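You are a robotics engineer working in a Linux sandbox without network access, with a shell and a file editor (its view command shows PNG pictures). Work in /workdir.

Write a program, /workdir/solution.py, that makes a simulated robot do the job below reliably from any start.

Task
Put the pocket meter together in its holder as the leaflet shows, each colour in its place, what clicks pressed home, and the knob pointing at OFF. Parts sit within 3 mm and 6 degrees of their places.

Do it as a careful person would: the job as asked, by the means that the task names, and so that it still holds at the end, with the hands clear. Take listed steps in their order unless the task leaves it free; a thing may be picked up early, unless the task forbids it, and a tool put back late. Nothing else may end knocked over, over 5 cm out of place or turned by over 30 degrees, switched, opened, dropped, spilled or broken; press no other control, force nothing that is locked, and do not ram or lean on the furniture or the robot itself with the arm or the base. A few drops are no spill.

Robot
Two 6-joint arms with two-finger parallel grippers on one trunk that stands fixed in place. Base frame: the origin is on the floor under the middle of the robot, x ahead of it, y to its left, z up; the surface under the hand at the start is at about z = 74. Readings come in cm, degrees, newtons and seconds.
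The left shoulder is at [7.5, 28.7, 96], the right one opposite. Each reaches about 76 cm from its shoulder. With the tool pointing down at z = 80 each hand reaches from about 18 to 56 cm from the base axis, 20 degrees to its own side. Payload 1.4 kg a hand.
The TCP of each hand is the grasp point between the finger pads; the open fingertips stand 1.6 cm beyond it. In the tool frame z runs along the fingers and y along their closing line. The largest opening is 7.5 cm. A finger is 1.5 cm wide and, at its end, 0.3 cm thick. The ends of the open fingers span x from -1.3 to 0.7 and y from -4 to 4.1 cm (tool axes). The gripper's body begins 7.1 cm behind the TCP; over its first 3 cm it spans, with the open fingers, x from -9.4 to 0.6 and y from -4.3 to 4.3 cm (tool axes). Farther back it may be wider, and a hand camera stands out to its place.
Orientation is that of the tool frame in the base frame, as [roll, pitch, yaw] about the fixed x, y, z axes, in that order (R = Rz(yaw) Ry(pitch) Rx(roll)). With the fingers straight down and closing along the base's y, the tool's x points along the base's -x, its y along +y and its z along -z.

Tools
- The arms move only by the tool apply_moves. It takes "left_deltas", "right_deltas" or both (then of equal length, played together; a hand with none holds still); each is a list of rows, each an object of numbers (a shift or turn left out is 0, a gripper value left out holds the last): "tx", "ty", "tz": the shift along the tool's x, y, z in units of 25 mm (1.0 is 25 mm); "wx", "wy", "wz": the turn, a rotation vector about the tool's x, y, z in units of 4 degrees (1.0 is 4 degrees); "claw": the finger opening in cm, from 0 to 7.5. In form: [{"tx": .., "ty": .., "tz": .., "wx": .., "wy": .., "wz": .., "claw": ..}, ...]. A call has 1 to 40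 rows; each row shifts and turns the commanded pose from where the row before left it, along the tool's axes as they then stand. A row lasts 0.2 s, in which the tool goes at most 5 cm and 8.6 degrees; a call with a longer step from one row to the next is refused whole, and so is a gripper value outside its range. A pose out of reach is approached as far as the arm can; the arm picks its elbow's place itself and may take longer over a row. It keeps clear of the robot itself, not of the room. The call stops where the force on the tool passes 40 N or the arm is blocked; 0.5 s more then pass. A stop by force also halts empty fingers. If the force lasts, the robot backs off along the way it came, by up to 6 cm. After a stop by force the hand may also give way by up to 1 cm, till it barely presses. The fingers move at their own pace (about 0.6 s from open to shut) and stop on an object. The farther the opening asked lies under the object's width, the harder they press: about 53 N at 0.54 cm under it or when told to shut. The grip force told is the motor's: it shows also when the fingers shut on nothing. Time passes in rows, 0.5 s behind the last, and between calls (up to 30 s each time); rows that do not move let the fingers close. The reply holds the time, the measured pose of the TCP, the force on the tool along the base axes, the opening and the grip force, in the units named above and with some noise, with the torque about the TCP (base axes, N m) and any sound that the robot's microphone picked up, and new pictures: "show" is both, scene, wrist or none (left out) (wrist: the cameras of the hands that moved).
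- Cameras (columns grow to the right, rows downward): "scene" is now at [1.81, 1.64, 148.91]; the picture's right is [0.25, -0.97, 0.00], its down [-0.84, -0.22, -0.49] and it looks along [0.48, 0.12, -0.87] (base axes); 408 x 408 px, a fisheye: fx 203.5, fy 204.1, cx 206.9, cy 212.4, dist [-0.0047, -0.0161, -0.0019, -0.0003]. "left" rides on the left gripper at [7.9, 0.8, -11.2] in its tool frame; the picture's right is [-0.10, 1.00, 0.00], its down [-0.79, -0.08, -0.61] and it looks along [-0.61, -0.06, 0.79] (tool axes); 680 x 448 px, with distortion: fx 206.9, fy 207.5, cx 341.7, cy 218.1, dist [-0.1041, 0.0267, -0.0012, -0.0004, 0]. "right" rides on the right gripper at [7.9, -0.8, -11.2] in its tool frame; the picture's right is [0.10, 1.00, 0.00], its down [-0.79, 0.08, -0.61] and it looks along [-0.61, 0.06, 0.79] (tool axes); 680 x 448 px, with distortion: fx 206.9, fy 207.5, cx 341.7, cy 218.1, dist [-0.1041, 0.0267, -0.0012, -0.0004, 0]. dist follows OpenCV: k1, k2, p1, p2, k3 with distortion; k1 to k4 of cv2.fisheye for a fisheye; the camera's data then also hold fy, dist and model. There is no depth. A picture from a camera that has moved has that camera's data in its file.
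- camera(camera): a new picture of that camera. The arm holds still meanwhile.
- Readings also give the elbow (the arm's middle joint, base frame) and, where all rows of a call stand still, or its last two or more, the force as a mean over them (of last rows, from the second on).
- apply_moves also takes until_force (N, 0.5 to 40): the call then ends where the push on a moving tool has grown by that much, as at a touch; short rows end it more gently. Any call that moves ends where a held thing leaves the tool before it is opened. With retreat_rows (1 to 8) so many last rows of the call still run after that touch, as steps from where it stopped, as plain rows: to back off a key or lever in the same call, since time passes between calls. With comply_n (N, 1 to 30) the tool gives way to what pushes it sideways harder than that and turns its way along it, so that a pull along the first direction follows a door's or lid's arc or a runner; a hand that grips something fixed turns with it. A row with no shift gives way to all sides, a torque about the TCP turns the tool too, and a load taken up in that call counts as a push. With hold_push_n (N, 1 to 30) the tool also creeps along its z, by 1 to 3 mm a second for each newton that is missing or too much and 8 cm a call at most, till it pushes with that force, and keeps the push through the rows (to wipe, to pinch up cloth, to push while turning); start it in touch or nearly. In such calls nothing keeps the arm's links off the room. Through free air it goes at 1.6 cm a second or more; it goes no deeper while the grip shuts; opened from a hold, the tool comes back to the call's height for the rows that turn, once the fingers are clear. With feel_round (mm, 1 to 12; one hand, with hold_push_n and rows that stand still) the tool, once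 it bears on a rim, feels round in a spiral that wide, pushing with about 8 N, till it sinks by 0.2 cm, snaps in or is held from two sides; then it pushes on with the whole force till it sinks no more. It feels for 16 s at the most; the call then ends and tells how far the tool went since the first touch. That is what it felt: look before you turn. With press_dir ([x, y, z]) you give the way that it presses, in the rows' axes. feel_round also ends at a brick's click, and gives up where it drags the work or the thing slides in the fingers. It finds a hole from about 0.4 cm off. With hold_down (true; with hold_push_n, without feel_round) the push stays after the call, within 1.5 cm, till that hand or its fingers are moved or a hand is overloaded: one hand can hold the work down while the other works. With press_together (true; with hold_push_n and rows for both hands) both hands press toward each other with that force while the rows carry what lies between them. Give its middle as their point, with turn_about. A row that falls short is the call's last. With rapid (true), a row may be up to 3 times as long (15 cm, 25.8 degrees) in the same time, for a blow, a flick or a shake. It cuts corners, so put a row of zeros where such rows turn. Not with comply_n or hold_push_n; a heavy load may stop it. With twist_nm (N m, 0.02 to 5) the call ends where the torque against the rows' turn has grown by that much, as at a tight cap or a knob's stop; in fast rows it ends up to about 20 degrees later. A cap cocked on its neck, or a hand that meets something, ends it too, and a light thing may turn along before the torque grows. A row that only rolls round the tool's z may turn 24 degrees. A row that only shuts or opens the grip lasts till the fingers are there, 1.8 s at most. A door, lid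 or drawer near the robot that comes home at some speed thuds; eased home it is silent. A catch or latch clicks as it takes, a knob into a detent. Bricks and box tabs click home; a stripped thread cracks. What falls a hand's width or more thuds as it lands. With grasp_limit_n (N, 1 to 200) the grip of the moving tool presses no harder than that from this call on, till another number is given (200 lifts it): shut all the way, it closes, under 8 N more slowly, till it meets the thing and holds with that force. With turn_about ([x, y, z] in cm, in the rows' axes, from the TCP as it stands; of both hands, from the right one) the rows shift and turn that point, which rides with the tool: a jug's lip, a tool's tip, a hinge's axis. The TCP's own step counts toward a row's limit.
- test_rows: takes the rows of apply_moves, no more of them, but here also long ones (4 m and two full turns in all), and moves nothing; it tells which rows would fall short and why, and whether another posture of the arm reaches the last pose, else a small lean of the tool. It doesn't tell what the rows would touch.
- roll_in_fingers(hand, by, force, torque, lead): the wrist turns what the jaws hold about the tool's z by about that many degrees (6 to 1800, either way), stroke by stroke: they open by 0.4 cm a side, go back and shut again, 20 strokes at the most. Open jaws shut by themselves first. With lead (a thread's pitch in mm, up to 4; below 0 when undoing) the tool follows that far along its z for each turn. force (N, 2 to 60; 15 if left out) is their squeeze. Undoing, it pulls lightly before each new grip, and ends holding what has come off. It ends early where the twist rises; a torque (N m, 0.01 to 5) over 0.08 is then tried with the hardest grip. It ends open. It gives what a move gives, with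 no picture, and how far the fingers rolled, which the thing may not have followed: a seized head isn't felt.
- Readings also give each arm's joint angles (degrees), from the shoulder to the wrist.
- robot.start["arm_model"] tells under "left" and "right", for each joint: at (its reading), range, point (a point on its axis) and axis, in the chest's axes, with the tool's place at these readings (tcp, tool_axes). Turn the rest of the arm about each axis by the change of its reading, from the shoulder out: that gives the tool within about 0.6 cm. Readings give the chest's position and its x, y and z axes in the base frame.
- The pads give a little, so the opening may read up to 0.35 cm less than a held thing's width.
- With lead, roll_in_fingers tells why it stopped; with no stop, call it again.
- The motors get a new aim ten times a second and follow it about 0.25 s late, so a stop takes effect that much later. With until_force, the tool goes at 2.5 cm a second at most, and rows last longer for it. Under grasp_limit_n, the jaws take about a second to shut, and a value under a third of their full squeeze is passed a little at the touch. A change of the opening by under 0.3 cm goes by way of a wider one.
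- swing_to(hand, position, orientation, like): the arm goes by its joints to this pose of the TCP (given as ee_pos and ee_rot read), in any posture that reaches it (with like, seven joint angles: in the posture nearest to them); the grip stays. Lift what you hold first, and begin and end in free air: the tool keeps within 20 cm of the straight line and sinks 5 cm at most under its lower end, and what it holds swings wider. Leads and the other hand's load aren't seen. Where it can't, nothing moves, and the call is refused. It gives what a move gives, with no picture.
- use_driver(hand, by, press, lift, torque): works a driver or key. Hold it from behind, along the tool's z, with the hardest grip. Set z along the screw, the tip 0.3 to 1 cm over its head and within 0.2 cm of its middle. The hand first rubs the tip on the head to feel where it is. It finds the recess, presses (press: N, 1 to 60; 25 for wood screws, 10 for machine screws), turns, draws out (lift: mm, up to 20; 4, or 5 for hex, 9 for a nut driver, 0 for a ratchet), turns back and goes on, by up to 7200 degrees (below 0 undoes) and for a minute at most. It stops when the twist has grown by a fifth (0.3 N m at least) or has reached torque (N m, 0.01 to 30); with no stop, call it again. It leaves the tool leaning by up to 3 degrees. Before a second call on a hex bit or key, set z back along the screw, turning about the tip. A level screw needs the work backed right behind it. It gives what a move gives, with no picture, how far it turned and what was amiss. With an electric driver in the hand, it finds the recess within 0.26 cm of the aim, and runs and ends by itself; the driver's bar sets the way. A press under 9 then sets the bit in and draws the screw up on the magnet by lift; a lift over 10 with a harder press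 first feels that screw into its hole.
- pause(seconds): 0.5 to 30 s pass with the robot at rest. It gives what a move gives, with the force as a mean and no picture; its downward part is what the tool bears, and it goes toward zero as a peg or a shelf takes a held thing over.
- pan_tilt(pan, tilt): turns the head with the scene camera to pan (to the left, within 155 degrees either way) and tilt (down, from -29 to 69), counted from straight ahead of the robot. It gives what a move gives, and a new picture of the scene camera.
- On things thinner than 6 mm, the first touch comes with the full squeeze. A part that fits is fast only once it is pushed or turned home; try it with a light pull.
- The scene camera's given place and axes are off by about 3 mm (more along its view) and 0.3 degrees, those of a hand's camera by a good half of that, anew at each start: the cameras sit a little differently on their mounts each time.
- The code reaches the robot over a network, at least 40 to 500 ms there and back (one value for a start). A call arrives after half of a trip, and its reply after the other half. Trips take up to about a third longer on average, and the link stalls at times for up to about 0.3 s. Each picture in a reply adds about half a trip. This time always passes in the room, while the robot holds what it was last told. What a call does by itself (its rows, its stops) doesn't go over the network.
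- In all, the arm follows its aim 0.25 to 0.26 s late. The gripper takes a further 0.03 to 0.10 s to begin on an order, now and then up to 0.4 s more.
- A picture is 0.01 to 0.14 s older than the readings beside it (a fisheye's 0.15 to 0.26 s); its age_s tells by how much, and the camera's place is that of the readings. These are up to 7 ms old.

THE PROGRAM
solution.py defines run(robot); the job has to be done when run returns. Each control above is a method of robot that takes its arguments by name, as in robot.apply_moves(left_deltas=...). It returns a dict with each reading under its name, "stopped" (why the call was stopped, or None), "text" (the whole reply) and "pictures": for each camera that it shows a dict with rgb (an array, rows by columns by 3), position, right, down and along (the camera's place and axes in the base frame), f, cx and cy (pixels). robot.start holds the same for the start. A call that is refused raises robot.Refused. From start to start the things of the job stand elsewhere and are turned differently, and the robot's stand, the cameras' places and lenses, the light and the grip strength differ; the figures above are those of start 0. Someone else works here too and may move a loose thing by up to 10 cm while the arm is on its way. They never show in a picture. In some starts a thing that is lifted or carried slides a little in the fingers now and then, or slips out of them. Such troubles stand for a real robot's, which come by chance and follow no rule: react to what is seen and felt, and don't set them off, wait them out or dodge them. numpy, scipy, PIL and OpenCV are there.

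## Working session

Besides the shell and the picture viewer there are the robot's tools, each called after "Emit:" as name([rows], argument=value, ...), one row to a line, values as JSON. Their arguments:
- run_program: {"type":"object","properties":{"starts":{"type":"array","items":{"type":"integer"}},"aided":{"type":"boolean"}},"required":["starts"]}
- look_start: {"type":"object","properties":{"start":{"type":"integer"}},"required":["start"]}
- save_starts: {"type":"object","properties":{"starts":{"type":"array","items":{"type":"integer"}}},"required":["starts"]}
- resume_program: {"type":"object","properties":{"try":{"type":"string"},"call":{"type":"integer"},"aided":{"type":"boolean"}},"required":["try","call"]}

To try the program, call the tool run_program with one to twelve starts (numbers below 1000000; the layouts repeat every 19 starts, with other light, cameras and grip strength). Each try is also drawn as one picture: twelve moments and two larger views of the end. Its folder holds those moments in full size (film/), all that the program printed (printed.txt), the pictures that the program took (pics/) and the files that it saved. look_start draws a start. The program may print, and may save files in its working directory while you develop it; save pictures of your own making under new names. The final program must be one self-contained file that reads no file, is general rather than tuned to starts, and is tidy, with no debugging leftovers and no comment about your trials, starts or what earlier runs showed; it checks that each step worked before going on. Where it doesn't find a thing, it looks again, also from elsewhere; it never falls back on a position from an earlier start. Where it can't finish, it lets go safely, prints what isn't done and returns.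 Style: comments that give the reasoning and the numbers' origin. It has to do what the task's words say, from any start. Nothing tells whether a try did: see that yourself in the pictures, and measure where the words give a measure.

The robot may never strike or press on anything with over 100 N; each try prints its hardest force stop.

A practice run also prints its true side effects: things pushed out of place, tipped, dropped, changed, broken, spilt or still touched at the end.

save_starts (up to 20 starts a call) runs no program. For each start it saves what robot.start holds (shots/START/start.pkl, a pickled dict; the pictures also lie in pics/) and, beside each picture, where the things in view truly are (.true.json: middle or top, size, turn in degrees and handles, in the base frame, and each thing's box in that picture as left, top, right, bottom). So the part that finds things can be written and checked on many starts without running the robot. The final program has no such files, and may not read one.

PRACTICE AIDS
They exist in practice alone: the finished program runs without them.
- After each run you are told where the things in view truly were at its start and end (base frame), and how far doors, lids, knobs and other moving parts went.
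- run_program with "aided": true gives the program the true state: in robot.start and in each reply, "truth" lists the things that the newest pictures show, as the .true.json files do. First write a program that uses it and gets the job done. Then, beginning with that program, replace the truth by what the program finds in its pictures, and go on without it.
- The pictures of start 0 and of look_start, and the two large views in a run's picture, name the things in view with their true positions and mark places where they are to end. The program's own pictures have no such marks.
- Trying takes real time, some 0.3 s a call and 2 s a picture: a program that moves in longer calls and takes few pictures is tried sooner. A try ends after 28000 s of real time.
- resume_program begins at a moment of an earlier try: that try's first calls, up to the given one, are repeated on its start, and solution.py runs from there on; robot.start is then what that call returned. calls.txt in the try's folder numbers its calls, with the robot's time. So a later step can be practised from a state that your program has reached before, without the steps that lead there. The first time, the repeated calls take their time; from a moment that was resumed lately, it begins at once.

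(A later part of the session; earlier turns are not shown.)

Emit:
run_program(starts=[3,22,41,60,79])

```text
start 3: the program ran to its end; ended at 104 s after 82 calls; force stops 0; side effects: none; picture: runs/008_start3/film.png
truly, at the start (base frame, cm): meter board middle [41.2, 27.0, 77.1], turned -104.0 degrees; display block middle [51.7, -11.2, 75.5], turned 10.0 degrees; switch rotor middle [51.0, -6.8, 75.5], turned 7.0 degrees; block battery middle [43.1, -0.4, 75.6], turned 59.0 degrees; white fuse middle [33.9, -1.8, 75.9], turned -88.0 degrees; orange fuse middle [33.8, 2.2, 75.9], turned -88.0 degrees; white button middle [33.6, -10.4, 75.5], turned -88.0 degrees; black button middle [33.5, -6.2, 75.5], turned -88.0 degrees; meter front shell middle [43.3, 35.4, 75.7], turned -104.0 degrees; range knob middle [44.4, -9.0, 76.0], turned -88.0 degrees; black socket collar middle [36.8, -10.5, 75.3], turned -164.0 degrees; red socket collar middle [51.9, 3.5, 75.3], turned 53.0 degrees; parts board middle [42.2, -3.5, 75.0], turned -88.0 degrees; meter back shell middle [38.5, 13.0, 75.8], turned -90.0 degrees; folded grey t-shirt middle [36.9, -33.7, 76.9], turned -89.0 degrees; folded grey t-shirt middle [37.6, -33.4, 74.9], turned -91.0 degrees
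truly, at the end (base frame, cm): meter board middle [41.2, 27.0, 77.1], turned -104.0 degrees; display block middle [51.7, -11.2, 75.5], turned 10.0 degrees; switch rotor middle [51.0, -6.8, 75.5], turned 7.0 degrees; block battery middle [43.1, -0.4, 75.6], turned 59.0 degrees; white fuse middle [33.9, -1.8, 75.9], turned -88.0 degrees; orange fuse middle [33.8, 2.2, 75.9], turned -88.0 degrees; white button middle [33.6, -10.4, 75.5], turned -88.0 degrees; black button middle [33.5, -6.2, 75.5], turned -88.0 degrees; meter front shell middle [43.3, 35.4, 75.7], turned -104.0 degrees; range knob middle [44.4, -9.0, 76.0], turned -88.0 degrees; black socket collar middle [36.8, -10.5, 75.3], turned -164.0 degrees; red socket collar middle [51.9, 3.5, 75.3], turned 53.0 degrees; meter back shell middle [38.5, 13.0, 75.8], turned -90.0 degrees; parts board middle [42.3, 31.4, 74.9], turned -104.0 degrees; parts board middle [42.2, -3.5, 75.0], turned -88.0 degrees; pocket meter leaflet middle [68.3, 16.5, 87.3], turned -98.0 degrees
38.75 14.   88.  ] p [38.84 13.84 87.67] e [ 0.09 -0.16 -0.33] [ 0.   0.9 -0.1] lag [ 0.01 -1.26  1.02 -0.57  0.39  0.05] F [2.9, -0.7, -0.3] 
micro 86.7 cmd [38.7 14.  88. ] p [38.83 13.84 87.67] e [ 0.13 -0.16 -0.33] [ 0.   0.9 -0.1] lag [ 0.03 -1.34  1.13 -0.6   0.4   0.07] F [2.8, -1.0, 0.6] 
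micro 88.0 cmd [38.65 14.   88.  ] p [38.81 13.84 87.67] e [ 0.16 -0.16 -0.33] [ 0.   0.9 -0.1] lag [ 0.05 -1.39  1.21 -0.63  0.4   0.09] F [3.1, -1.9, 0.2] 
micro 89.2 cmd [38.6 14.  88. ] p [38.63 13.93 87.55] e [ 0.03 -0.07 -0.45] [ 0.1  1.2 -0.1] lag [ 0.11 -1.43  0.97 -0.66  0.44  0.13] F [3.0, -1.7, -0.3] 
micro 90.5 cmd [38.55 14.   88.  ] p [38.62 13.94 87.55] e [ 0.07 -0.06 -0.45] [ 0.1  1.2 -0.1] lag [ 0.15 -1.5   1.06 -0.68  0.45  0.17] F [3.0, -1.8, 0.0] 
micro 91.7 cmd [38.5 14.  88. ] p [38.49 13.97 87.45] e [-0.01 -0.03 -0.55] [ 0.2  1.4 -0.2] lag [ 0.13 -1.59  0.95 -0.69  0.45  0.24] F [3.7, -1.3, -1.1] 
micro 93.0 cmd [38.45 14.   88.  ] p [38.48 13.97 87.45] e [ 0.03 -0.03 -0.55] [ 0.2  1.4 -0.2] lag [ 0.16 -1.66  1.05 -0.72  0.46  0.26] F [2.9, -1.7, -0.4] 
micro 94.2 cmd [38.4 14.  88. ] p [38.46 13.96 87.45] e [ 0.06 -0.04 -0.55] [ 0.2  1.4 -0.2] lag [ 0.17 -1.73  1.15 -0.75  0.46  0.27] F [3.8, -1.2, -0.2] 
micro 95.5 cmd [38.35 14.   88.  ] p [38.19 14.08 87.28] e [-0.16  0.08 -0.72] [ 0.4  1.8 -0.1] lag [ 0.19 -1.73  0.72 -0.77  0.45  0.26] F [3.2, -1.4, 0.0] 
micro 96.8 cmd [38.3 14.  88. ] p [38.23 14.06 87.4 ] e [-0.07  0.06 -0.6 ] [ 0.4  1.7 -0.1] lag [ 0.2  -1.75  1.04 -0.98  0.41  0.28] F [4.4, -0.9, -0.4] 
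micro 98.0 cmd [38.25 14.   88.  ] p [38.22 14.06 87.4 ] e [-0.03  0.06 -0.6 ] [ 0.4  1.7 -0.1] lag [ 0.22 -1.82  1.14 -1.01  0.41  0.31] F [4.0, -1.7, 0.1] 
micro 99.3 cmd [38.2 14.  88. ] p [38.21 14.05 87.4 ] e [ 0.01  0.05 -0.6 ] [ 0.4  1.7 -0.1] lag [ 0.24 -1.91  1.26 -1.04  0.42  0.32] F [3.5, -0.4, -0.1] 
micro 100.5 cmd [38.15 14.   88.  ] p [38.2  14.05 87.41] e [ 0.05  0.05 -0.59] [ 0.4  1.7 -0.1] lag [ 0.26 -1.97  1.38 -1.09  0.42  0.34] F [3.0, -0.7, -1.1] 
micro 101.8 cmd [38.1 14.  88. ] p [38.07 14.08 87.39] e [-0.03  0.08 -0.61] [ 0.4  1.8 -0.2] lag [ 0.27 -1.89  1.21 -1.08  0.48  0.44] F [3.5, -0.7, -0.3] 
micro 103.1 cmd [38.05 14.   88.  ] p [37.91 14.17 87.33] e [-0.14  0.17 -0.67] [ 0.5  1.9 -0.2] lag [ 0.3  -1.77  0.88 -1.    0.43  0.47] F [3.6, -1.7, -0.8] 
micro 104.3 cmd [38. 14. 88.] p [37.9  14.16 87.33] e [-0.1   0.16 -0.67] [ 0.5  1.9 -0.2] lag [ 0.31 -1.85  0.99 -1.04  0.44  0.48] F [2.3, -1.1, -0.5]

start 22: the program ran to its end; ended at 82 s after 77 calls; force stops 0; side effects: none; picture: runs/008_start22/film.png
truly, at the start (base frame, cm): meter board middle [41.2, 27.0, 77.1], turned -104.0 degrees; display block middle [51.7, -11.2, 75.5], turned 10.0 degrees; switch rotor middle [51.0, -6.8, 75.5], turned 7.0 degrees; block battery middle [43.1, -0.4, 75.6], turned 59.0 degrees; white fuse middle [33.9, -1.8, 75.9], turned -88.0 degrees; orange fuse middle [33.8, 2.2, 75.9], turned -88.0 degrees; white button middle [33.6, -10.4, 75.5], turned -88.0 degrees; black button middle [33.5, -6.2, 75.5], turned -88.0 degrees; meter front shell middle [43.3, 35.4, 75.7], turned -104.0 degrees; range knob middle [44.4, -9.0, 76.0], turned -88.0 degrees; black socket collar middle [36.8, -10.5, 75.3], turned -164.0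 degrees; red socket collar middle [51.9, 3.5, 75.3], turned 53.0 degrees; meter back shell middle [38.5, 13.0, 75.8], turned -90.0 degrees; parts board middle [42.2, -3.5, 75.0], turned -88.0 degrees; parts board middle [42.3, 31.4, 74.9], turned -104.0 degrees; folded grey t-shirt middle [36.9, -33.7, 76.9], turned -89.0 degrees
truly, at the end (base frame, cm): meter board middle [41.2, 27.0, 77.1], turned -104.0 degrees; display block middle [51.7, -11.2, 75.5], turned 10.0 degrees; switch rotor middle [51.0, -6.8, 75.5], turned 7.0 degrees; block battery middle [43.1, -0.4, 75.6], turned 59.0 degrees; white fuse middle [33.9, -1.8, 75.9], turned -88.0 degrees; orange fuse middle [33.8, 2.2, 75.9], turned -88.0 degrees; white button middle [33.6, -10.4, 75.5], turned -88.0 degrees; black button middle [33.5, -6.2, 75.5], turned -88.0 degrees; meter front shell middle [43.3, 35.4, 75.7], turned -104.0 degrees; range knob middle [44.4, -9.0, 76.0], turned -88.0 degrees; black socket collar middle [36.8, -10.5, 75.3], turned -164.0 degrees; red socket collar middle [51.9, 3.5, 75.3], turned 53.0 degrees; meter back shell middle [38.5, 13.0, 75.8], turned -90.0 degrees; parts board middle [42.3, 31.4, 74.9], turned -104.0 degrees; parts board middle [42.2, -3.5, 75.0], turned -88.0 degrees; pocket meter leaflet middle [68.3, 16.5, 87.3], turned -98.0 degrees
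[-1.5, 1.3, 0.9] 
micro 65.8 cmd [38.  14.  87.5] p [37.81 14.18 88.12] e [-0.19  0.18  0.62] [-0.7  0.  -0.5] lag [ 0.4   1.2  -0.23 -0.62  0.76  0.81] F [-0.9, 0.2, 1.2] 
micro 66.8 cmd [38.   14.   87.45] p [37.81 14.17 88.11] e [-0.19  0.17  0.66] [-0.7  0.  -0.5] lag [ 0.38  1.22 -0.16 -0.71  0.76  0.8 ] F [-0.5, 1.5, 0.7] 
micro 67.8 cmd [38.  14.  87.4] p [37.85 14.15 88.04] e [-0.15  0.15  0.64] [-0.7 -0.1 -0.5] lag [ 0.36  1.2  -0.18 -0.58  0.72  0.78] F [-0.9, 1.0, 1.1] 
micro 68.9 cmd [38.   14.   87.35] p [37.85 14.15 88.04] e [-0.15  0.15  0.69] [-0.7  0.  -0.5] lag [ 0.38  1.16  0.   -0.81  0.76  0.79] F [-0.7, 1.1, 0.9] 
micro 70.0 cmd [38.  14.  87.3] p [37.9 14.1 88. ] e [-0.1  0.1  0.7] [-0.8 -0.2 -0.5] lag [ 0.35  1.22 -0.07 -0.58  0.76  0.78] F [-0.3, 1.0, 1.0] 
micro 71.0 cmd [38.   14.   87.25] p [37.93 14.1  87.87] e [-0.07  0.1   0.62] [-0.8 -0.2 -0.5] lag [ 0.37  1.11 -0.11 -0.44  0.77  0.8 ] F [-0.8, 0.7, 0.3] 
micro 72.1 cmd [38.  14.  87.2] p [37.93 14.09 87.86] e [-0.07  0.09  0.66] [-0.8 -0.1 -0.5] lag [ 0.37  1.05  0.07 -0.65  0.81  0.79] F [-1.1, 0.9, 0.7] 
micro 73.1 cmd [38.   14.   87.15] p [37.97 14.06 87.85] e [-0.03  0.06  0.7 ] [-0.8 -0.3 -0.5] lag [ 0.32  1.14  0.04 -0.53  0.72  0.75] F [0.4, 0.8, 1.2] 
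micro 74.2 cmd [38.  14.  87.1] p [38.06 14.   87.85] e [0.06 0.   0.75] [-0.9 -0.4 -0.6] lag [ 0.31  1.08  0.26 -0.54  0.77  0.76] F [-0.8, 0.5, 1.5] 
micro 75.2 cmd [38.   14.   87.05] p [38.06 14.   87.84] e [0.06 0.   0.79] [-0.9 -0.4 -0.6] lag [ 0.31  1.11  0.31 -0.63  0.77  0.76] F [0.7, 0.8, 1.8] 
micro 76.3 cmd [38. 14. 87.] p [38.05 14.   87.83] e [0.05 0.   0.83] [-0.9 -0.4 -0.6] lag [ 0.31  1.16  0.34 -0.7   0.76  0.75] F [-0.5, 0.1, 1.7] 
micro 77.3 cmd [38.   14.   86.95] p [38.13 13.94 87.79] e [ 0.13 -0.06  0.84] [-1.  -0.6 -0.6] lag [ 0.28  1.16  0.35 -0.5   0.77  0.74] F [0.0, 0.1, 1.8] 
micro 78.4 cmd [38.  14.  86.9] p [38.13 13.93 87.78] e [ 0.13 -0.07  0.88] [-1.  -0.6 -0.6] lag [ 0.26  1.18  0.42 -0.59  0.77  0.73] F [0.7, -0.2, 1.9] 
micro 79.5 cmd [38.   14.   86.85] p [38.11 13.96 87.68] e [ 0.11 -0.04  0.83] [-1.  -0.7 -0.6] lag [ 0.27  1.29  0.14 -0.33  0.73  0.74] F [0.6, 0.4, 1.6] 
micro 80.5 cmd [38.  14.  86.8] p [38.1  13.95 87.66] e [ 0.1  -0.05  0.86] [-1.  -0.6 -0.6] lag [ 0.27  1.25  0.28 -0.51  0.77  0.74] F [-0.1, 0.6, 1.7] 
micro 81.6 cmd [38.   14.   86.75] p [38.1  13.97 87.63] e [ 0.1  -0.03  0.88] [-1.  -0.6 -0.6] lag [ 0.3   1.28  0.28 -0.55  0.77  0.76] F [-0.1, 0.5, 2.2]

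start 41: the program ran to its end; ended at 82 s after 30 calls; force stops 0; side effects: none; picture: runs/008_start41/film.png
truly, at the start (base frame, cm): meter board middle [41.2, 27.0, 77.1], turned -104.0 degrees; display block middle [51.7, -11.2, 75.5], turned 10.0 degrees; switch rotor middle [51.0, -6.8, 75.5], turned 7.0 degrees; block battery middle [43.1, -0.4, 75.6], turned 59.0 degrees; white fuse middle [33.9, -1.8, 75.9], turned -88.0 degrees; orange fuse middle [33.8, 2.2, 75.9], turned -88.0 degrees; white button middle [33.6, -10.4, 75.5], turned -88.0 degrees; black button middle [33.5, -6.2, 75.5], turned -88.0 degrees; meter front shell middle [43.3, 35.4, 75.7], turned -104.0 degrees; range knob middle [44.4, -9.0, 76.0], turned -88.0 degrees; black socket collar middle [36.8, -10.5, 75.3], turned -164.0 degrees; red socket collar middle [51.9, 3.5, 75.3], turned 53.0 degrees; meter back shell middle [38.5, 13.0, 75.8], turned -90.0 degrees; parts board middle [42.2, -3.5, 75.0], turned -88.0 degrees; parts board middle [42.3, 31.4, 74.9], turned -104.0 degrees; folded grey t-shirt middle [36.9, -33.7, 76.9], turned -89.0 degrees
truly, at the end (base frame, cm): meter board middle [41.2, 27.0, 77.1], turned -104.0 degrees; display block middle [51.7, -11.2, 75.5], turned 10.0 degrees; switch rotor middle [51.0, -6.8, 75.5], turned 7.0 degrees; block battery middle [43.1, -0.4, 75.6], turned 59.0 degrees; white fuse middle [33.9, -1.8, 75.9], turned -88.0 degrees; orange fuse middle [33.8, 2.2, 75.9], turned -88.0 degrees; white button middle [33.6, -10.4, 75.5], turned -88.0 degrees; black button middle [33.5, -6.2, 75.5], turned -88.0 degrees; meter front shell middle [43.3, 35.4, 75.7], turned -104.0 degrees; range knob middle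 [44.4, -9.0, 76.0], turned -88.0 degrees; black socket collar middle [36.8, -10.5, 75.3], turned -164.0 degrees; red socket collar middle [51.9, 3.5, 75.3], turned 53.0 degrees; meter back shell middle [38.5, 13.0, 75.8], turned -90.0 degrees; parts board middle [42.3, 31.4, 74.9], turned -104.0 degrees; parts board middle [42.2, -3.5, 75.0], turned -88.0 degrees; pocket meter leaflet middle [68.3, 16.5, 87.3], turned -98.0 degrees
 0.8   0.56] F [0.1, 0.7, 0.7] 
hop3 34.2 cmd [38.36 14.36 87.  ] p [38.59 14.26 88.02] e [ 0.23 -0.1   1.02] [-1.  -0.8 -0.6] lag [ 0.25  1.21  0.71 -0.73  0.69  0.73] F [-1.3, -0.4, 1.5] 
hop3 36.6 cmd [38.39 14.39 87.  ] p [38.52 14.31 87.83] e [ 0.13 -0.08  0.83] [-1.1 -0.7 -0.5] lag [ 0.28  1.24  0.21 -0.32  0.81  0.65] F [-0.1, 0.1, 1.4] 
hop8 39.8 cmd [38. 14. 87.] p [38.09 14.14 87.7 ] e [0.09 0.14 0.7 ] [-0.7 -0.3 -0.6] lag [ 0.47  0.96  0.3  -0.63  0.67  1.  ] F [0.6, 0.8, 0.9] 
hop8 43.1 cmd [38.03 14.03 87.  ] p [38.31 14.08 88.08] e [0.28 0.05 1.08] [-1.  -0.7 -0.6] lag [ 0.51  1.22  0.84 -0.94  0.77  0.98] F [-0.7, 0.3, 2.0] 
hop8 46.3 cmd [38.06 14.06 87.  ] p [38.22 14.15 87.82] e [0.16 0.09 0.82] [-1.1 -0.5 -0.3] lag [ 0.58  1.18  0.27 -0.49  0.9   0.74] F [-0.3, 0.3, 1.0] 
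hop8 49.5 cmd [38.09 14.09 87.  ] p [38.22 14.26 87.93] e [0.13 0.17 0.93] [-0.8 -0.5 -0.5] lag [ 0.54  1.27  0.41 -0.83  0.67  0.99] F [0.5, 1.6, 1.1] 
hop8 52.9 cmd [38.12 14.12 87.  ] p [38.33 14.2  87.97] e [0.21 0.08 0.97] [-0.9 -0.7 -0.4] lag [ 0.47  1.27  0.51 -0.72  0.64  0.74] F [-0.2, 0.6, 0.9] 
hop8 56.1 cmd [38.15 14.15 87.  ] p [38.38 14.24 87.93] e [0.23 0.09 0.93] [-0.8 -0.8 -0.5] lag [ 0.43  1.25  0.44 -0.57  0.54  0.9 ] F [0.1, 1.1, 1.3] 
hop8 59.3 cmd [38.18 14.18 87.  ] p [38.34 14.25 87.9 ] e [0.16 0.07 0.9 ] [-1.  -0.6 -0.5] lag [ 0.48  1.25  0.36 -0.6   0.79  0.84] F [0.9, 0.2, 1.9] 
hop8 62.5 cmd [38.21 14.21 87.  ] p [38.48 14.27 87.95] e [0.27 0.06 0.95] [-0.8 -0.8 -0.4] lag [ 0.42  1.16  0.61 -0.67  0.52  0.79] F [0.1, 0.1, 1.5] 
hop8 65.7 cmd [38.24 14.24 87.  ] p [38.44 14.24 87.97] e [0.2  0.   0.97] [-0.9 -0.7 -0.5] lag [ 0.35  1.21  0.59 -0.75  0.64  0.72] F [0.4, 0.7, 1.6] 
hop8 69.0 cmd [38.27 14.27 87.  ] p [38.49 14.26 87.95] e [ 0.22 -0.01  0.95] [-1.1 -1.  -0.4] lag [ 0.38  1.46  0.19 -0.24  0.69  0.67] F [0.1, 0.8, 1.2] 
hop8 72.2 cmd [38.3 14.3 87. ] p [38.51 14.27 87.97] e [ 0.21 -0.03  0.97] [-0.9 -0.8 -0.4] lag [ 0.3   1.24  0.54 -0.65  0.57  0.58] F [-0.3, -0.4, 2.4] 
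hop8 75.4 cmd [38.33 14.33 87.  ] p [38.46 14.29 88.  ] e [ 0.13 -0.04  1.  ] [-0.9 -0.7 -0.4] lag [ 0.25  1.32  0.5  -0.78  0.61  0.52] F [0.4, 0.0, 1.2] 
hop8 78.6 cmd [38.36 14.36 87.  ] p [38.49 14.32 87.98] e [ 0.13 -0.04  0.98] [-0.8 -0.8 -0.3] lag [ 0.19  1.35  0.41 -0.68  0.47  0.47] F [0.7, 0.4, 1.3] 
hop8 81.8 cmd [38.39 14.39 87.  ] p [38.47 14.33 87.99] e [ 0.08 -0.06  0.99] [-0.9 -0.7 -0.3] lag [ 0.2   1.39  0.38 -0.74  0.58  0.37] F [0.5, 0.4, 1.1]

start 60: the program ran to its end; ended at 63 s after 22 calls; force stops 0; side effects: none; picture: runs/008_start60/film.png
truly, at the start (base frame, cm): meter board middle [41.2, 27.0, 77.1], turned -104.0 degrees; display block middle [51.7, -11.2, 75.5], turned 10.0 degrees; switch rotor middle [51.0, -6.8, 75.5], turned 7.0 degrees; block battery middle [43.1, -0.4, 75.6], turned 59.0 degrees; white fuse middle [33.9, -1.8, 75.9], turned -88.0 degrees; orange fuse middle [33.8, 2.2, 75.9], turned -88.0 degrees; white button middle [33.6, -10.4, 75.5], turned -88.0 degrees; black button middle [33.5, -6.2, 75.5], turned -88.0 degrees; meter front shell middle [43.3, 35.4, 75.7], turned -104.0 degrees; range knob middle [44.4, -9.0, 76.0], turned -88.0 degrees; black socket collar middle [36.8, -10.5, 75.3], turned -164.0 degrees; red socket collar middle [51.9, 3.5, 75.3], turned 53.0 degrees; meter back shell middle [38.5, 13.0, 75.8], turned -90.0 degrees; parts board middle [42.3, 31.4, 74.9], turned -104.0 degrees; parts board middle [42.2, -3.5, 75.0], turned -88.0 degrees; folded grey t-shirt middle [36.9, -33.7, 76.9], turned -89.0 degrees
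truly, at the end (base frame, cm): meter board middle [41.2, 27.0, 77.1], turned -104.0 degrees; display block middle [51.7, -11.2, 75.5], turned 10.0 degrees; switch rotor middle [51.0, -6.8, 75.5], turned 7.0 degrees; block battery middle [43.1, -0.4, 75.6], turned 59.0 degrees; white fuse middle [33.9, -1.8, 75.9], turned -88.0 degrees; orange fuse middle [33.8, 2.2, 75.9], turned -88.0 degrees; white button middle [33.6, -10.4, 75.5], turned -88.0 degrees; black button middle [33.5, -6.2, 75.5], turned -88.0 degrees; meter front shell middle [43.3, 35.4, 75.7], turned -104.0 degrees; range knob middle [44.4, -9.0, 76.0], turned -88.0 degrees; black socket collar middle [36.8, -10.5, 75.3], turned -164.0 degrees; red socket collar middle [51.9, 3.5, 75.3], turned 53.0 degrees; meter back shell middle [38.5, 13.0, 75.8], turned -90.0 degrees; parts board middle [42.3, 31.4, 74.9], turned -104.0 degrees; parts board middle [42.2, -3.5, 75.0], turned -88.0 degrees; pocket meter leaflet middle [68.3, 16.5, 87.3], turned -98.0 degrees
 88.08] e [-0.06  0.2  -0.15] [ 0.3 -0.  -0.1] lag [ 0.1   0.08 -0.46  0.28 -0.22  0.29] F [0.7, -0.1, 0.6] 
dither8 18.4 cmd [37.68 14.36 88.04] p [37.42 14.38 87.4 ] e [-0.26  0.02 -0.64] [0.8 1.2 0.2] lag [-0.23 -1.23  0.17 -0.4  -0.26 -0.43] F [3.8, -1.6, -0.4] 
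dither8 21.2 cmd [37.8  13.92 87.53] p [37.57 14.05 87.34] e [-0.23  0.13 -0.19] [ 0.5  0.6 -0. ] lag [-0.06 -0.26 -0.09 -0.41 -0.19 -0.02] F [0.1, -0.6, -0.6] 
dither8 23.8 cmd [37.62 14.17 88.15] p [37.45 14.22 87.57] e [-0.17  0.05 -0.58] [0.5 0.8 0.3] lag [-0.08 -0.86 -0.18  0.08 -0.15 -0.35] F [0.8, -0.7, -1.1] 
dither8 26.4 cmd [38.12 13.88 88.5 ] p [37.99 13.96 88.37] e [-0.13  0.08 -0.13] [0.2 0.2 0.2] lag [-0.01 -0.01 -0.28  0.01 -0.13 -0.23] F [-0.9, -0.3, -0.5] 
dither8 29.0 cmd [38.48 14.19 88.15] p [38.31 14.06 88.24] e [-0.17 -0.13  0.09] [ 0.1 -0.   0. ] lag [-0.33  0.23 -0.11 -0.19 -0.14 -0.33] F [1.5, -1.8, 0.4] 
dither6 32.4 cmd [38.19 13.89 87.64] p [38.12 13.89 87.45] e [-0.07  0.   -0.19] [ 0.2  0.4 -0.1] lag [-0.05 -0.4   0.12 -0.17 -0.    0.02] F [1.7, -0.7, -0.5] 
dither6 35.8 cmd [38.22 14.03 87.81] p [38.   14.03 87.57] e [-0.22  0.   -0.24] [ 0.4  0.6 -0. ] lag [-0.19 -0.38 -0.03 -0.3  -0.12 -0.14] F [-0.2, -0.3, -0.2] 
dither6 39.2 cmd [37.99 14.39 88.43] p [37.77 14.36 88.06] e [-0.22 -0.03 -0.37] [ 0.3  0.6 -0.1] lag [-0.2  -0.47 -0.24  0.04 -0.02 -0.04] F [1.0, 0.3, -0.8] 
dither6 42.6 cmd [37.86 14.07 87.82] p [37.71 14.13 87.53] e [-0.15  0.06 -0.29] [0.2 0.5 0.1] lag [ 0.01 -0.35 -0.21  0.01  0.02 -0.13] F [0.9, -1.0, -1.0] 
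dither6 46.0 cmd [38.09 13.84 87.89] p [37.92 13.84 87.64] e [-0.17  0.   -0.25] [ 0.3  0.4 -0.2] lag [-0.17 -0.29 -0.2   0.   -0.08  0.1 ] F [2.1, -1.2, -0.6] 
dither6 49.4 cmd [38.39 13.73 88.12] p [38.17 13.86 87.73] e [-0.22  0.13 -0.39] [0.3 0.6 0.1] lag [ 0.04 -0.33 -0.47  0.13 -0.01 -0.01] F [1.3, -0.3, -0.1] 
dither6 52.8 cmd [37.58 14.33 88.29] p [37.56 14.27 88.07] e [-0.02 -0.06 -0.22] [ 0.4  0.4 -0. ] lag [-0.19 -0.63  0.36 -0.27 -0.21 -0.13] F [1.3, 0.3, 0.6] 
dither6 56.2 cmd [37.74 14.38 87.56] p [37.5  14.42 87.17] e [-0.24  0.04 -0.39] [0.4 0.5 0.1] lag [-0.16 -0.35 -0.44  0.16 -0.18 -0.21] F [-0.6, 0.1, -0.6] 
dither6 59.6 cmd [37.84 13.65 87.95] p [37.7  13.61 87.76] e [-0.14 -0.04 -0.19] [0.3 0.4 0.1] lag [-0.19 -0.35  0.04 -0.2  -0.12 -0.22] F [0.8, -1.3, -0.4] 
dither6 63.0 cmd [38.3  13.73 87.55] p [38.21 13.65 87.51] e [-0.09 -0.08 -0.04] [ 0.1  0.3 -0.1] lag [-0.15 -0.22  0.21 -0.31  0.03 -0.08] F [0.7, -0.8, 0.1]

start 79: the program ran to its end; ended at 55 s after 20 calls; force stops 0; side effects: none; picture: runs/008_start79/film.png
truly, at the start (base frame, cm): meter board middle [41.2, 27.0, 77.1], turned -104.0 degrees; display block middle [51.7, -11.2, 75.5], turned 10.0 degrees; switch rotor middle [51.0, -6.8, 75.5], turned 7.0 degrees; block battery middle [43.1, -0.4, 75.6], turned 59.0 degrees; white fuse middle [33.9, -1.8, 75.9], turned -88.0 degrees; orange fuse middle [33.8, 2.2, 75.9], turned -88.0 degrees; white button middle [33.6, -10.4, 75.5], turned -88.0 degrees; black button middle [33.5, -6.2, 75.5], turned -88.0 degrees; meter front shell middle [43.3, 35.4, 75.7], turned -104.0 degrees; range knob middle [44.4, -9.0, 76.0], turned -88.0 degrees; black socket collar middle [36.8, -10.5, 75.3], turned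 -164.0 degrees; parts board middle [42.2, -3.5, 75.0], turned -88.0 degrees; meter back shell middle [38.5, 13.0, 75.8], turned -90.0 degrees; parts board middle [42.3, 31.4, 74.9], turned -104.0 degrees; folded grey t-shirt middle [36.9, -33.7, 76.9], turned -89.0 degrees; folded grey t-shirt middle [37.6, -33.4, 74.9], turned -91.0 degrees
truly, at the end (base frame, cm): meter board middle [41.2, 27.0, 77.1], turned -104.0 degrees; display block middle [51.7, -11.2, 75.5], turned 10.0 degrees; switch rotor middle [51.0, -6.8, 75.5], turned 7.0 degrees; block battery middle [43.1, -0.4, 75.6], turned 59.0 degrees; white fuse middle [33.9, -1.8, 75.9], turned -88.0 degrees; orange fuse middle [33.8, 2.2, 75.9], turned -88.0 degrees; white button middle [33.6, -10.4, 75.5], turned -88.0 degrees; black button middle [33.5, -6.2, 75.5], turned -88.0 degrees; meter front shell middle [43.3, 35.4, 75.7], turned -104.0 degrees; range knob middle [44.4, -9.0, 76.0], turned -88.0 degrees; black socket collar middle [36.8, -10.5, 75.3], turned -164.0 degrees; meter back shell middle [38.5, 13.0, 75.8], turned -90.0 degrees; parts board middle [42.3, 31.4, 74.9], turned -104.0 degrees; parts board middle [42.2, -3.5, 75.0], turned -88.0 degrees; folded grey t-shirt middle [36.9, -33.7, 76.9], turned -89.0 degrees; folded grey t-shirt middle [37.6, -33.4, 74.9], turned -91.0 degrees
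]
right_ee_rot: [-179.9, 0.4, -179.1]
right_contact_force: [-0.8, 0.0, 0.1]
right_mean force: [-0.12, 0.08, -0.03]
right_wrist_torque: [-0.02, 0.02, -0.01]
right_gripper_width: 7.52
right_grip_force: 0.0
right_joint angles: [31.8, 16.3, 0.0, 89.9, 73.4, 90.3, 30.8]
right_elbow: [13.88, -25.29, 121.45]
left joints allow a turn about the tool's z of: [160.0, -90.0]
chest position: [-0.04, -0.0, 96.0]
chest axes: [[1.0, 0.0, 0.0003], [0.0, 1.0, 0.0001], [-0.0003, -0.0001, 1.0]]
head pan, tilt: [25.9, 62.5]
still 33.2 cmd [28. 16. 78.] p [28.58 16.21 75.99] e [ 0.58  0.21 -2.01] [ 0.4  1.9 -0. ] lag [ 1.35 -5.87  1.8   2.34  0.79  1.3 ] F [-5.6, 1.1, 19.7] 
    t: 33.2 ['left_mean force', 'right_mean force', "left joints allow a turn about the tool's z of"]
feel 50.5 cmd [28. 16. 78.] p [28.57 16.2  76.14] e [ 0.57  0.2  -1.86] [ 0.9  2.2 -0.2] lag [ 1.14 -5.91  2.4   1.27  0.5   1.25] F [-0.7, -0.9, 8.5] 
    t: 50.5 ['left_mean force', 'right_mean force', "left joints allow a turn about the tool's z of", 'the left tool went since the first touch']
t: 50.5
left_ee_pos: [28.57, 16.2, 76.14]
left_ee_rot: [179.1, 7.8, 179.7]
left_contact_force: [-0.7, -0.9, 8.5]
left_mean force: [-2.14, 1.04, 10.29]
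left_wrist_torque: [-0.01, 0.14, 0.13]
left_gripper_width: 0.01
left_grip_force: 37.9
left_joint angles: [29.7, 22.3, 0.0, 133.4, 17.9, 94.6, 29.2]
left_elbow: [16.56, 24.21, 120.44]
right_ee_pos: [31.18, -11.86, 96.18]
right_ee_rot: [-179.9, 0.4, -179.1]
right_contact_force: [-0.2, -0.1, -0.2]
right_mean force: [-0.05, 0.01, -0.05]
right_wrist_torque: [-0.02, 0.0, -0.03]
right_gripper_width: 7.52
right_grip_force: 0.0
right_joint angles: [31.8, 16.3, 0.0, 89.9, 73.5, 90.3, 30.8]
right_elbow: [13.88, -25.29, 121.45]
left joints allow a turn about the tool's z of: [160.0, -90.0]
the left tool went since the first touch: [0.01, 0.0, 0.01]
chest position: [-0.03, 0.01, 96.0]
chest axes: [[1.0, 0.0, 0.0001], [0.0, 1.0, 0.0], [-0.0001, 0.0, 1.0]]
head pan, tilt: [25.9, 62.5]
still 52.1 cmd [28. 16. 78.] p [28.57 16.21 76.14] e [ 0.57  0.21 -1.86] [ 0.8  2.2 -0.6] lag [ 1.18 -5.88  2.34  1.38  0.64  1.7 ] F [-2.0, -0.3, 9.7] 
    t: 52.1 ['left_mean force', 'right_mean force', "left joints allow a turn about the tool's z of"]
up6 54.3 cmd [28. 16. 78.] p [28.76 16.13 80.76] e [0.76 0.13 2.76] [ 0.3  1.2 -0.6] lag [ 1.2   2.88  4.79 -8.71  0.59  1.69] F [-0.3, -0.1, -2.8] 
    t: 54.3 ['left_mean force', 'right_mean force', "left joints allow a turn about the tool's z of"]
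```

```bash
cd /workdir/runs; head -1 008_start3/printed.txt; cut -d' ' -f1,2,3- 008_start3/printed.txt | sed -E 's/ p \[[^]]*\]//; s/ F .*//' | awk 'NR>1' | head -80 | sed -E 's/ +/ /g; s/micro [0-9.]+ cmd \[([0-9.]+)[^]]*\]/\1/' | paste - - ; cat 008_start79/printed.txt
```

```text
/workdir/runs/008_start3
38.05 e [-0.17 -0.51 0.79] [-1. -0.3 0. ] lag [-0.47 0.98 0.48 -0.8 0.66 -0.62]	38.1 e [-0.23 -0.5 0.77] [-0.9 -0.3 0. ] lag [-0.54 1.05 0.33 -0.78 0.56 -0.68]
38.15 e [-0.26 -0.48 0.75] [-0.9 -0.2 0.1] lag [-0.51 1.04 0.31 -0.83 0.6 -0.76]	38.2 e [-0.31 -0.48 0.74] [-0.9 -0.2 0.1] lag [-0.54 1.12 0.16 -0.77 0.59 -0.79]
38.25 e [-0.34 -0.42 0.65] [-0.8 -0.1 0.1] lag [-0.5 1.06 0.04 -0.71 0.57 -0.66]	38.3 e [-0.39 -0.41 0.64] [-0.8 -0.1 0.1] lag [-0.52 1.15 -0.12 -0.65 0.56 -0.68]
38.35 e [-0.47 -0.38 0.49] [-0.7 0.1 0.1] lag [-0.53 1.03 -0.31 -0.56 0.56 -0.71]	38.4 e [-0.5 -0.38 0.49] [-0.7 0.1 0.1] lag [-0.55 1.09 -0.39 -0.54 0.56 -0.73]
38.45 e [-0.54 -0.37 0.49] [-0.7 0.1 0.1] lag [-0.56 1.17 -0.51 -0.5 0.55 -0.74]	38.5 e [-0.62 -0.39 0.41] [-0.7 0.2 0.1] lag [-0.62 1.17 -0.71 -0.4 0.59 -0.81]
38.55 e [-0.66 -0.35 0.29] [-0.6 0.4 0.1] lag [-0.59 1.01 -0.76 -0.4 0.59 -0.79]	38.6 e [-0.66 -0.34 0.25] [-0.5 0.4 0.1] lag [-0.62 0.95 -0.78 -0.38 0.5 -0.82]
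38.65 e [-0.59 -0.25 0.31] [-0.6 0.3 0.1] lag [-0.43 1.06 -0.79 -0.33 0.57 -0.62]	38.7 e [-0.62 -0.24 0.31] [-0.6 0.3 0.1] lag [-0.43 1.13 -0.89 -0.3 0.57 -0.63]
38.75 e [-0.54 -0.25 0.29] [-0.6 0.3 0.1] lag [-0.39 0.96 -0.7 -0.32 0.58 -0.59]	38.8 e [-0.57 -0.25 0.29] [-0.6 0.2 0.1] lag [-0.43 1.09 -0.89 -0.17 0.53 -0.62]
38.85 e [-0.61 -0.24 0.27] [-0.6 0.2 0.1] lag [-0.44 1.16 -1.04 -0.1 0.53 -0.63]	38.9 e [-0.64 -0.24 0.27] [-0.6 0.2 0.1] lag [-0.46 1.22 -1.12 -0.07 0.52 -0.65]
38.95 e [-0.68 -0.23 0.23] [-0.6 0.2 0.1] lag [-0.47 1.28 -1.3 0.05 0.52 -0.66]	39. e [-0.58 -0.22 0.21] [-0.6 0.2 0.1] lag [-0.39 1.09 -1.08 0.02 0.53 -0.58]
39.05 e [-0.61 -0.22 0.21] [-0.6 0.1 0.1] lag [-0.43 1.22 -1.27 0.17 0.49 -0.61]	39.1 e [-0.59 -0.24 0.22] [-0.6 0.1 0.1] lag [-0.44 1.18 -1.18 0.13 0.48 -0.63]
39.15 e [-0.51 -0.28 0.29] [-0.6 -0.1 0.1] lag [-0.48 1.2 -1.05 0.15 0.39 -0.65]	39.2 e [-0.54 -0.28 0.29] [-0.7 -0.1 0.1] lag [-0.46 1.29 -1.18 0.23 0.49 -0.63]
39.25 e [-0.42 -0.27 0.3 ] [-0.7 -0.2 0.1] lag [-0.39 1.16 -0.98 0.25 0.46 -0.55]	39.3 e [-0.45 -0.24 0.29] [-0.7 -0.2 0.1] lag [-0.37 1.24 -1.11 0.31 0.46 -0.53]
39.35 e [-0.4 -0.29 0.24] [-0.7 -0.2 0.1] lag [-0.4 1.07 -0.99 0.36 0.46 -0.56]	39.4 e [-0.43 -0.29 0.25] [-0.7 -0.2 0.1] lag [-0.42 1.13 -1.06 0.36 0.45 -0.58]
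39.45 e [-0.34 -0.34 0.21] [-0.7 -0.3 0.1] lag [-0.45 0.97 -0.92 0.47 0.41 -0.6 ]	39.5 e [-0.37 -0.34 0.22] [-0.7 -0.3 0.1] lag [-0.47 1.03 -0.99 0.48 0.4 -0.62]
39.55 e [-0.36 -0.29 0.24] [-0.7 -0.3 0.1] lag [-0.39 1.07 -1.01 0.46 0.42 -0.55]	39.6 e [-0.32 -0.35 0.23] [-0.7 -0.4 0.1] lag [-0.47 1.02 -0.95 0.54 0.36 -0.61]
39.65 e [-0.36 -0.35 0.24] [-0.7 -0.4 0.1] lag [-0.49 1.1 -1.05 0.55 0.36 -0.64]	39.7 e [-0.28 -0.32 0.23] [-0.8 -0.5 0.1] lag [-0.38 1.09 -1.06 0.72 0.43 -0.52]
39.75 e [-0.32 -0.32 0.24] [-0.8 -0.5 0.1] lag [-0.4 1.17 -1.16 0.73 0.42 -0.54]	39.8 e [-0.28 -0.36 0.23] [-0.8 -0.5 0.1] lag [-0.43 1.05 -1.01 0.7 0.42 -0.57]
39.85 e [-0.29 -0.36 0.23] [-0.8 -0.6 0.1] lag [-0.46 1.16 -1.16 0.84 0.37 -0.59]	39.9 e [-0.32 -0.37 0.25] [-0.8 -0.6 0.1] lag [-0.49 1.22 -1.2 0.82 0.37 -0.62]
39.95 e [-0.32 -0.38 0.25] [-0.8 -0.5 0.1] lag [-0.48 1.13 -1.07 0.69 0.41 -0.62]	40. e [-0.29 -0.37 0.26] [-0.8 -0.6 0.1] lag [-0.47 1.17 -1.11 0.78 0.37 -0.6 ]
39.95 e [-0.22 -0.37 0.27] [-0.8 -0.6 0.1] lag [-0.43 1.04 -0.9 0.69 0.38 -0.55]	39.9 e [-0.16 -0.37 0.28] [-0.8 -0.6 0.1] lag [-0.39 0.93 -0.72 0.62 0.38 -0.52]
39.85 e [-0.1 -0.36 0.29] [-0.8 -0.6 0.1] lag [-0.34 0.83 -0.55 0.56 0.39 -0.47]	39.8 e [-0.04 -0.36 0.29] [-0.8 -0.6 0.1] lag [-0.3 0.72 -0.38 0.5 0.4 -0.43]
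39.75 e [ 0. -0.38 0.29] [-0.8 -0.6 0.1] lag [-0.3 0.62 -0.24 0.46 0.4 -0.43]	39.7 e [ 0.06 -0.36 0.3 ] [-0.8 -0.6 0.2] lag [-0.24 0.54 -0.09 0.39 0.39 -0.47]
39.65 e [ 0.12 -0.36 0.31] [-0.8 -0.6 0.2] lag [-0.2 0.43 0.09 0.32 0.4 -0.43]	39.6 e [ 0.16 -0.39 0.31] [-0.8 -0.6 0.1] lag [-0.22 0.32 0.25 0.28 0.41 -0.35]
39.55 e [ 0.21 -0.39 0.31] [-0.8 -0.6 0.1] lag [-0.19 0.23 0.39 0.24 0.42 -0.32]	39.5 e [ 0.26 -0.38 0.32] [-0.8 -0.6 0.1] lag [-0.14 0.15 0.53 0.18 0.42 -0.28]
39.45 e [ 0.31 -0.39 0.31] [-0.8 -0.6 0.1] lag [-0.13 0.04 0.66 0.15 0.43 -0.26]	39.4 e [ 0.34 -0.38 0.31] [-0.8 -0.6 0.1] lag [-0.09 -0.01 0.73 0.13 0.43 -0.23]
39.35 e [ 0.38 -0.38 0.3 ] [-0.7 -0.6 0.1] lag [-0.11 -0.12 0.88 0.06 0.34 -0.24]	39.3 e [ 0.35 -0.38 0.25] [-0.7 -0.4 0.1] lag [-0.09 -0.26 0.96 -0.07 0.42 -0.24]
39.25 e [ 0.37 -0.36 0.22] [-0.6 -0.4 0.1] lag [-0.09 -0.34 1. -0.07 0.33 -0.24]	39.2 e [ 0.41 -0.35 0.21] [-0.6 -0.4 0.1] lag [-0.05 -0.41 1.09 -0.08 0.34 -0.2 ]
39.15 e [ 0.46 -0.29 0.2 ] [-0.6 -0.3 0.1] lag [ 0.08 -0.54 1.25 -0.19 0.4 -0.08]	39.1 e [ 0.28 -0.3 0.05] [-0.5 -0. 0. ] lag [-0.03 -0.58 0.95 -0.17 0.43 -0.12]
39.05 e [ 0.32 -0.29 0.04] [-0.4 -0. 0. ] lag [-0.03 -0.69 1.09 -0.24 0.34 -0.12]	39. e [ 0.36 -0.28 0.03] [-0.4 -0. 0. ] lag [ 0.01 -0.76 1.17 -0.25 0.35 -0.08]
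38.95 e [ 0.18 -0.2 -0.14] [-0.3 0.4 -0.1] lag [ 0.04 -0.82 0.85 -0.26 0.44 0.02]	38.9 e [ 0.22 -0.22 -0.14] [-0.2 0.4 -0. ] lag [-0.01 -0.95 1.04 -0.37 0.35 -0.03]
38.85 e [ 0.01 -0.14 -0.34] [ 0. 0.9 -0.1] lag [-0.02 -1.1 0.77 -0.48 0.39 0.02]	38.8 e [ 0.05 -0.14 -0.34] [ 0. 0.9 -0.1] lag [ 0.01 -1.18 0.88 -0.51 0.39 0.05]
38.75 e [ 0.09 -0.16 -0.33] [ 0. 0.9 -0.1] lag [ 0.01 -1.26 1.02 -0.57 0.39 0.05]	38.7 e [ 0.13 -0.16 -0.33] [ 0. 0.9 -0.1] lag [ 0.03 -1.34 1.13 -0.6 0.4 0.07]
38.65 e [ 0.16 -0.16 -0.33] [ 0. 0.9 -0.1] lag [ 0.05 -1.39 1.21 -0.63 0.4 0.09]	38.6 e [ 0.03 -0.07 -0.45] [ 0.1 1.2 -0.1] lag [ 0.11 -1.43 0.97 -0.66 0.44 0.13]
38.55 e [ 0.07 -0.06 -0.45] [ 0.1 1.2 -0.1] lag [ 0.15 -1.5 1.06 -0.68 0.45 0.17]	38.5 e [-0.01 -0.03 -0.55] [ 0.2 1.4 -0.2] lag [ 0.13 -1.59 0.95 -0.69 0.45 0.24]
38.45 e [ 0.03 -0.03 -0.55] [ 0.2 1.4 -0.2] lag [ 0.16 -1.66 1.05 -0.72 0.46 0.26]	38.4 e [ 0.06 -0.04 -0.55] [ 0.2 1.4 -0.2] lag [ 0.17 -1.73 1.15 -0.75 0.46 0.27]
38.35 e [-0.16 0.08 -0.72] [ 0.4 1.8 -0.1] lag [ 0.19 -1.73 0.72 -0.77 0.45 0.26]	38.3 e [-0.07 0.06 -0.6 ] [ 0.4 1.7 -0.1] lag [ 0.2 -1.75 1.04 -0.98 0.41 0.28]
38.25 e [-0.03 0.06 -0.6 ] [ 0.4 1.7 -0.1] lag [ 0.22 -1.82 1.14 -1.01 0.41 0.31]	38.2 e [ 0.01 0.05 -0.6 ] [ 0.4 1.7 -0.1] lag [ 0.24 -1.91 1.26 -1.04 0.42 0.32]
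38.15 e [ 0.05 0.05 -0.59] [ 0.4 1.7 -0.1] lag [ 0.26 -1.97 1.38 -1.09 0.42 0.34]	38.1 e [-0.03 0.08 -0.61] [ 0.4 1.8 -0.2] lag [ 0.27 -1.89 1.21 -1.08 0.48 0.44]
38.05 e [-0.14 0.17 -0.67] [ 0.5 1.9 -0.2] lag [ 0.3 -1.77 0.88 -1. 0.43 0.47]	38. e [-0.1 0.16 -0.67] [ 0.5 1.9 -0.2] lag [ 0.31 -1.85 0.99 -1.04 0.44 0.48]
/workdir/runs/008_start79
{'stopped': None, 'text': 'every row is in reach', 'every row is in reach': '', 'pictures': {}}
above 7.9 cmd [28. 16. 78.] p [28.21 15.98 78.51] e [ 0.21 -0.02  0.51] [-0.7  0.1 -0.3] lag [ 0.58  0.82  0.52 -1.01  0.77  0.79] F [0.9, 0.3, 0.6] 
until5 10.6 cmd [28. 16. 78.] p [28.33 15.88 76.61] e [ 0.33 -0.12 -1.39] [-0.8 -0.2 -0.3] lag [ 0.48 -2.92 -0.58  4.13  0.7   0.73] F [0.0, 0.6, 2.3] 
    t: 10.6 ['left hand out of reach, approached as far as the arm can', "left joints allow a turn about the tool's z of"]
still 12.3 cmd [28. 16. 78.] p [28.36 15.89 76.59] e [ 0.36 -0.11 -1.41] [-0.8 -0.3 -0.3] lag [ 0.5  -2.93 -0.63  4.28  0.65  0.75] F [0.6, 1.2, 1.9] 
    t: 12.3 ['left_mean force', 'right_mean force', "left joints allow a turn about the tool's z of"]
push1 13.5 cmd [28. 16. 78.] p [28.36 15.89 76.58] e [ 0.36 -0.11 -1.42] [-0.8 -0.3 -0.3] lag [ 0.5  -2.95 -0.63  4.31  0.65  0.75] F [0.9, 1.3, 1.8] 
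    t: 13.5 ['left hand out of reach, approached as far as the arm can', "left joints allow a turn about the tool's z of"]
push1 14.7 cmd [28. 16. 78.] p [28.37 15.89 76.58] e [ 0.37 -0.11 -1.42] [-0.7 -0.3 -0.4] lag [ 0.45 -3.   -0.56  4.23  0.57  0.8 ] F [0.5, 0.1, 1.2] 
    t: 14.7 ['left hand out of reach, approached as far as the arm can', "left joints allow a turn about the tool's z of"]
push1 15.8 cmd [28. 16. 78.] p [28.37 15.89 76.57] e [ 0.37 -0.11 -1.43] [-0.7 -0.3 -0.4] lag [ 0.45 -3.02 -0.56  4.26  0.57  0.8 ] F [1.2, 0.8, 1.0] 
    t: 15.8 ['left hand out of reach, approached as far as the arm can', "left joints allow a turn about the tool's z of"]
up6 18.1 cmd [28. 16. 78.] p [27.58 16.39 81.38] e [-0.42  0.39  3.38] [ 0.1  1.1 -0.4] lag [ 0.53  6.17  2.41 -9.51  0.6   0.85] F [-0.2, 0.8, -2.7] 
    t: 18.1 ['left_mean force', 'right_mean force', "left joints allow a turn about the tool's z of"]
down2 20.1 cmd [28. 16. 78.] p [28.36 15.93 80.54] e [ 0.36 -0.07  2.54] [-0.7 -0.4 -0.4] lag [ 0.48  4.46  2.08 -5.77  0.53  0.84] F [1.2, 0.2, 1.2] 
    t: 20.1 ['left_mean force', 'right_mean force', "left joints allow a turn about the tool's z of"]
hold10 24.1 cmd [28. 16. 78.] p [28.75 15.91 77.16] e [ 0.75 -0.09 -0.84] [-0.5 -0.1 -0.2] lag [ 0.85 -2.53  0.82  2.13  0.53  0.97] F [-3.7, 1.3, 13.0] 
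    t: 24.1 ['left_mean force', 'right_mean force', "left joints allow a turn about the tool's z of"]
still 25.8 cmd [28. 16. 78.] p [28.75 15.91 77.16] e [ 0.75 -0.09 -0.84] [-0.5 -0.1 -0.2] lag [ 0.85 -2.53  0.82  2.13  0.53  0.97] F [-1.5, 1.0, 12.8] 
    t: 25.8 ['left_mean force', 'right_mean force', "left joints allow a turn about the tool's z of"]
up3 27.6 cmd [28. 16. 78.] p [28.1  16.29 78.15] e [0.1  0.29 0.15] [ 0.2  1.2 -0.2] lag [ 0.89 -0.45  1.11 -1.71  0.58  0.99] F [-0.8, 0.2, -1.7] 
    t: 27.6 ['left_mean force', 'right_mean force', "left joints allow a turn about the tool's z of"]
hold20 31.6 cmd [28. 16. 78.] p [28.58 16.21 75.99] e [ 0.58  0.21 -2.01] [ 0.4  1.9 -0. ] lag [ 1.35 -5.87  1.8   2.34  0.79  1.3 ] F [-4.9, 1.8, 20.0] 
    t: 31.6 ['left_mean force', 'right_mean force', "left joints allow a turn about the tool's z of"]
t: 31.6
left_ee_pos: [28.58, 16.21, 75.99]
left_ee_rot: [179.6, 8.1, 179.9]
left_contact_force: [-4.9, 1.8, 20.0]
left_mean force: [-4.0, 1.14, 12.25]
left_wrist_torque: [0.0, -0.15, 0.09]
left_gripper_width: 0.01
left_grip_force: 38.5
left_joint angles: [29.5, 22.2, 0.0, 134.0, 16.9, 94.4, 29.1]
left_elbow: [16.61, 23.93, 120.36]
right_ee_pos: [31.18, -11.86, 96.18]
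right_ee_rot: [-179.9, 0.4, -179.1]
right_contact_force: [-0.8, 0.0, 0.1]
right_mean force: [-0.12, 0.08, -0.03]
right_wrist_torque: [-0.02, 0.02, -0.01]
right_gripper_width: 7.52
right_grip_force: 0.0
right_joint angles: [31.8, 16.3, 0.0, 89.9, 73.4, 90.3, 30.8]
right_elbow: [13.88, -25.29, 121.45]
left joints allow a turn about the tool's z of: [160.0, -90.0]
chest position: [-0.04, -0.0, 96.0]
chest axes: [[1.0, 0.0, 0.0003], [0.0, 1.0, 0.0001], [-0.0003, -0.0001, 1.0]]
head pan, tilt: [25.9, 62.5]
still 33.2 cmd [28. 16. 78.] p [28.58 16.21 75.99] e [ 0.58  0.21 -2.01] [ 0.4  1.9 -0. ] lag [ 1.35 -5.87  1.8   2.34  0.79  1.3 ] F [-5.6, 1.1, 19.7] 
    t: 33.2 ['left_mean force', 'right_mean force', "left joints allow a turn about the tool's z of"]
feel 50.5 cmd [28. 16. 78.] p [28.57 16.2  76.14] e [ 0.57  0.2  -1.86] [ 0.9  2.2 -0.2] lag [ 1.14 -5.91  2.4   1.27  0.5   1.25] F [-0.7, -0.9, 8.5] 
    t: 50.5 ['left_mean force', 'right_mean force', "left joints allow a turn about the tool's z of", 'the left tool went since the first touch']
t: 50.5
left_ee_pos: [28.57, 16.2, 76.14]
left_ee_rot: [179.1, 7.8, 179.7]
left_contact_force: [-0.7, -0.9, 8.5]
left_mean force: [-2.14, 1.04, 10.29]
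left_wrist_torque: [-0.01, 0.14, 0.13]
left_gripper_width: 0.01
left_grip_force: 37.9
left_joint angles: [29.7, 22.3, 0.0, 133.4, 17.9, 94.6, 29.2]
left_elbow: [16.56, 24.21, 120.44]
right_ee_pos: [31.18, -11.86, 96.18]
right_ee_rot: [-179.9, 0.4, -179.1]
right_contact_force: [-0.2, -0.1, -0.2]
right_mean force: [-0.05, 0.01, -0.05]
right_wrist_torque: [-0.02, 0.0, -0.03]
right_gripper_width: 7.52
right_grip_force: 0.0
right_joint angles: [31.8, 16.3, 0.0, 89.9, 73.5, 90.3, 30.8]
right_elbow: [13.88, -25.29, 121.45]
left joints allow a turn about the tool's z of: [160.0, -90.0]
the left tool went since the first touch: [0.01, 0.0, 0.01]
chest position: [-0.03, 0.01, 96.0]
chest axes: [[1.0, 0.0, 0.0001], [0.0, 1.0, 0.0], [-0.0001, 0.0, 1.0]]
head pan, tilt: [25.9, 62.5]
still 52.1 cmd [28. 16. 78.] p [28.57 16.21 76.14] e [ 0.57  0.21 -1.86] [ 0.8  2.2 -0.6] lag [ 1.18 -5.88  2.34  1.38  0.64  1.7 ] F [-2.0, -0.3, 9.7] 
    t: 52.1 ['left_mean force', 'right_mean force', "left joints allow a turn about the tool's z of"]
up6 54.3 cmd [28. 16. 78.] p [28.76 16.13 80.76] e [0.76 0.13 2.76] [ 0.3  1.2 -0.6] lag [ 1.2   2.88  4.79 -8.71  0.59  1.69] F [-0.3, -0.1, -2.8] 
    t: 54.3 ['left_mean force', 'right_mean force', "left joints allow a turn about the tool's z of"]
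```

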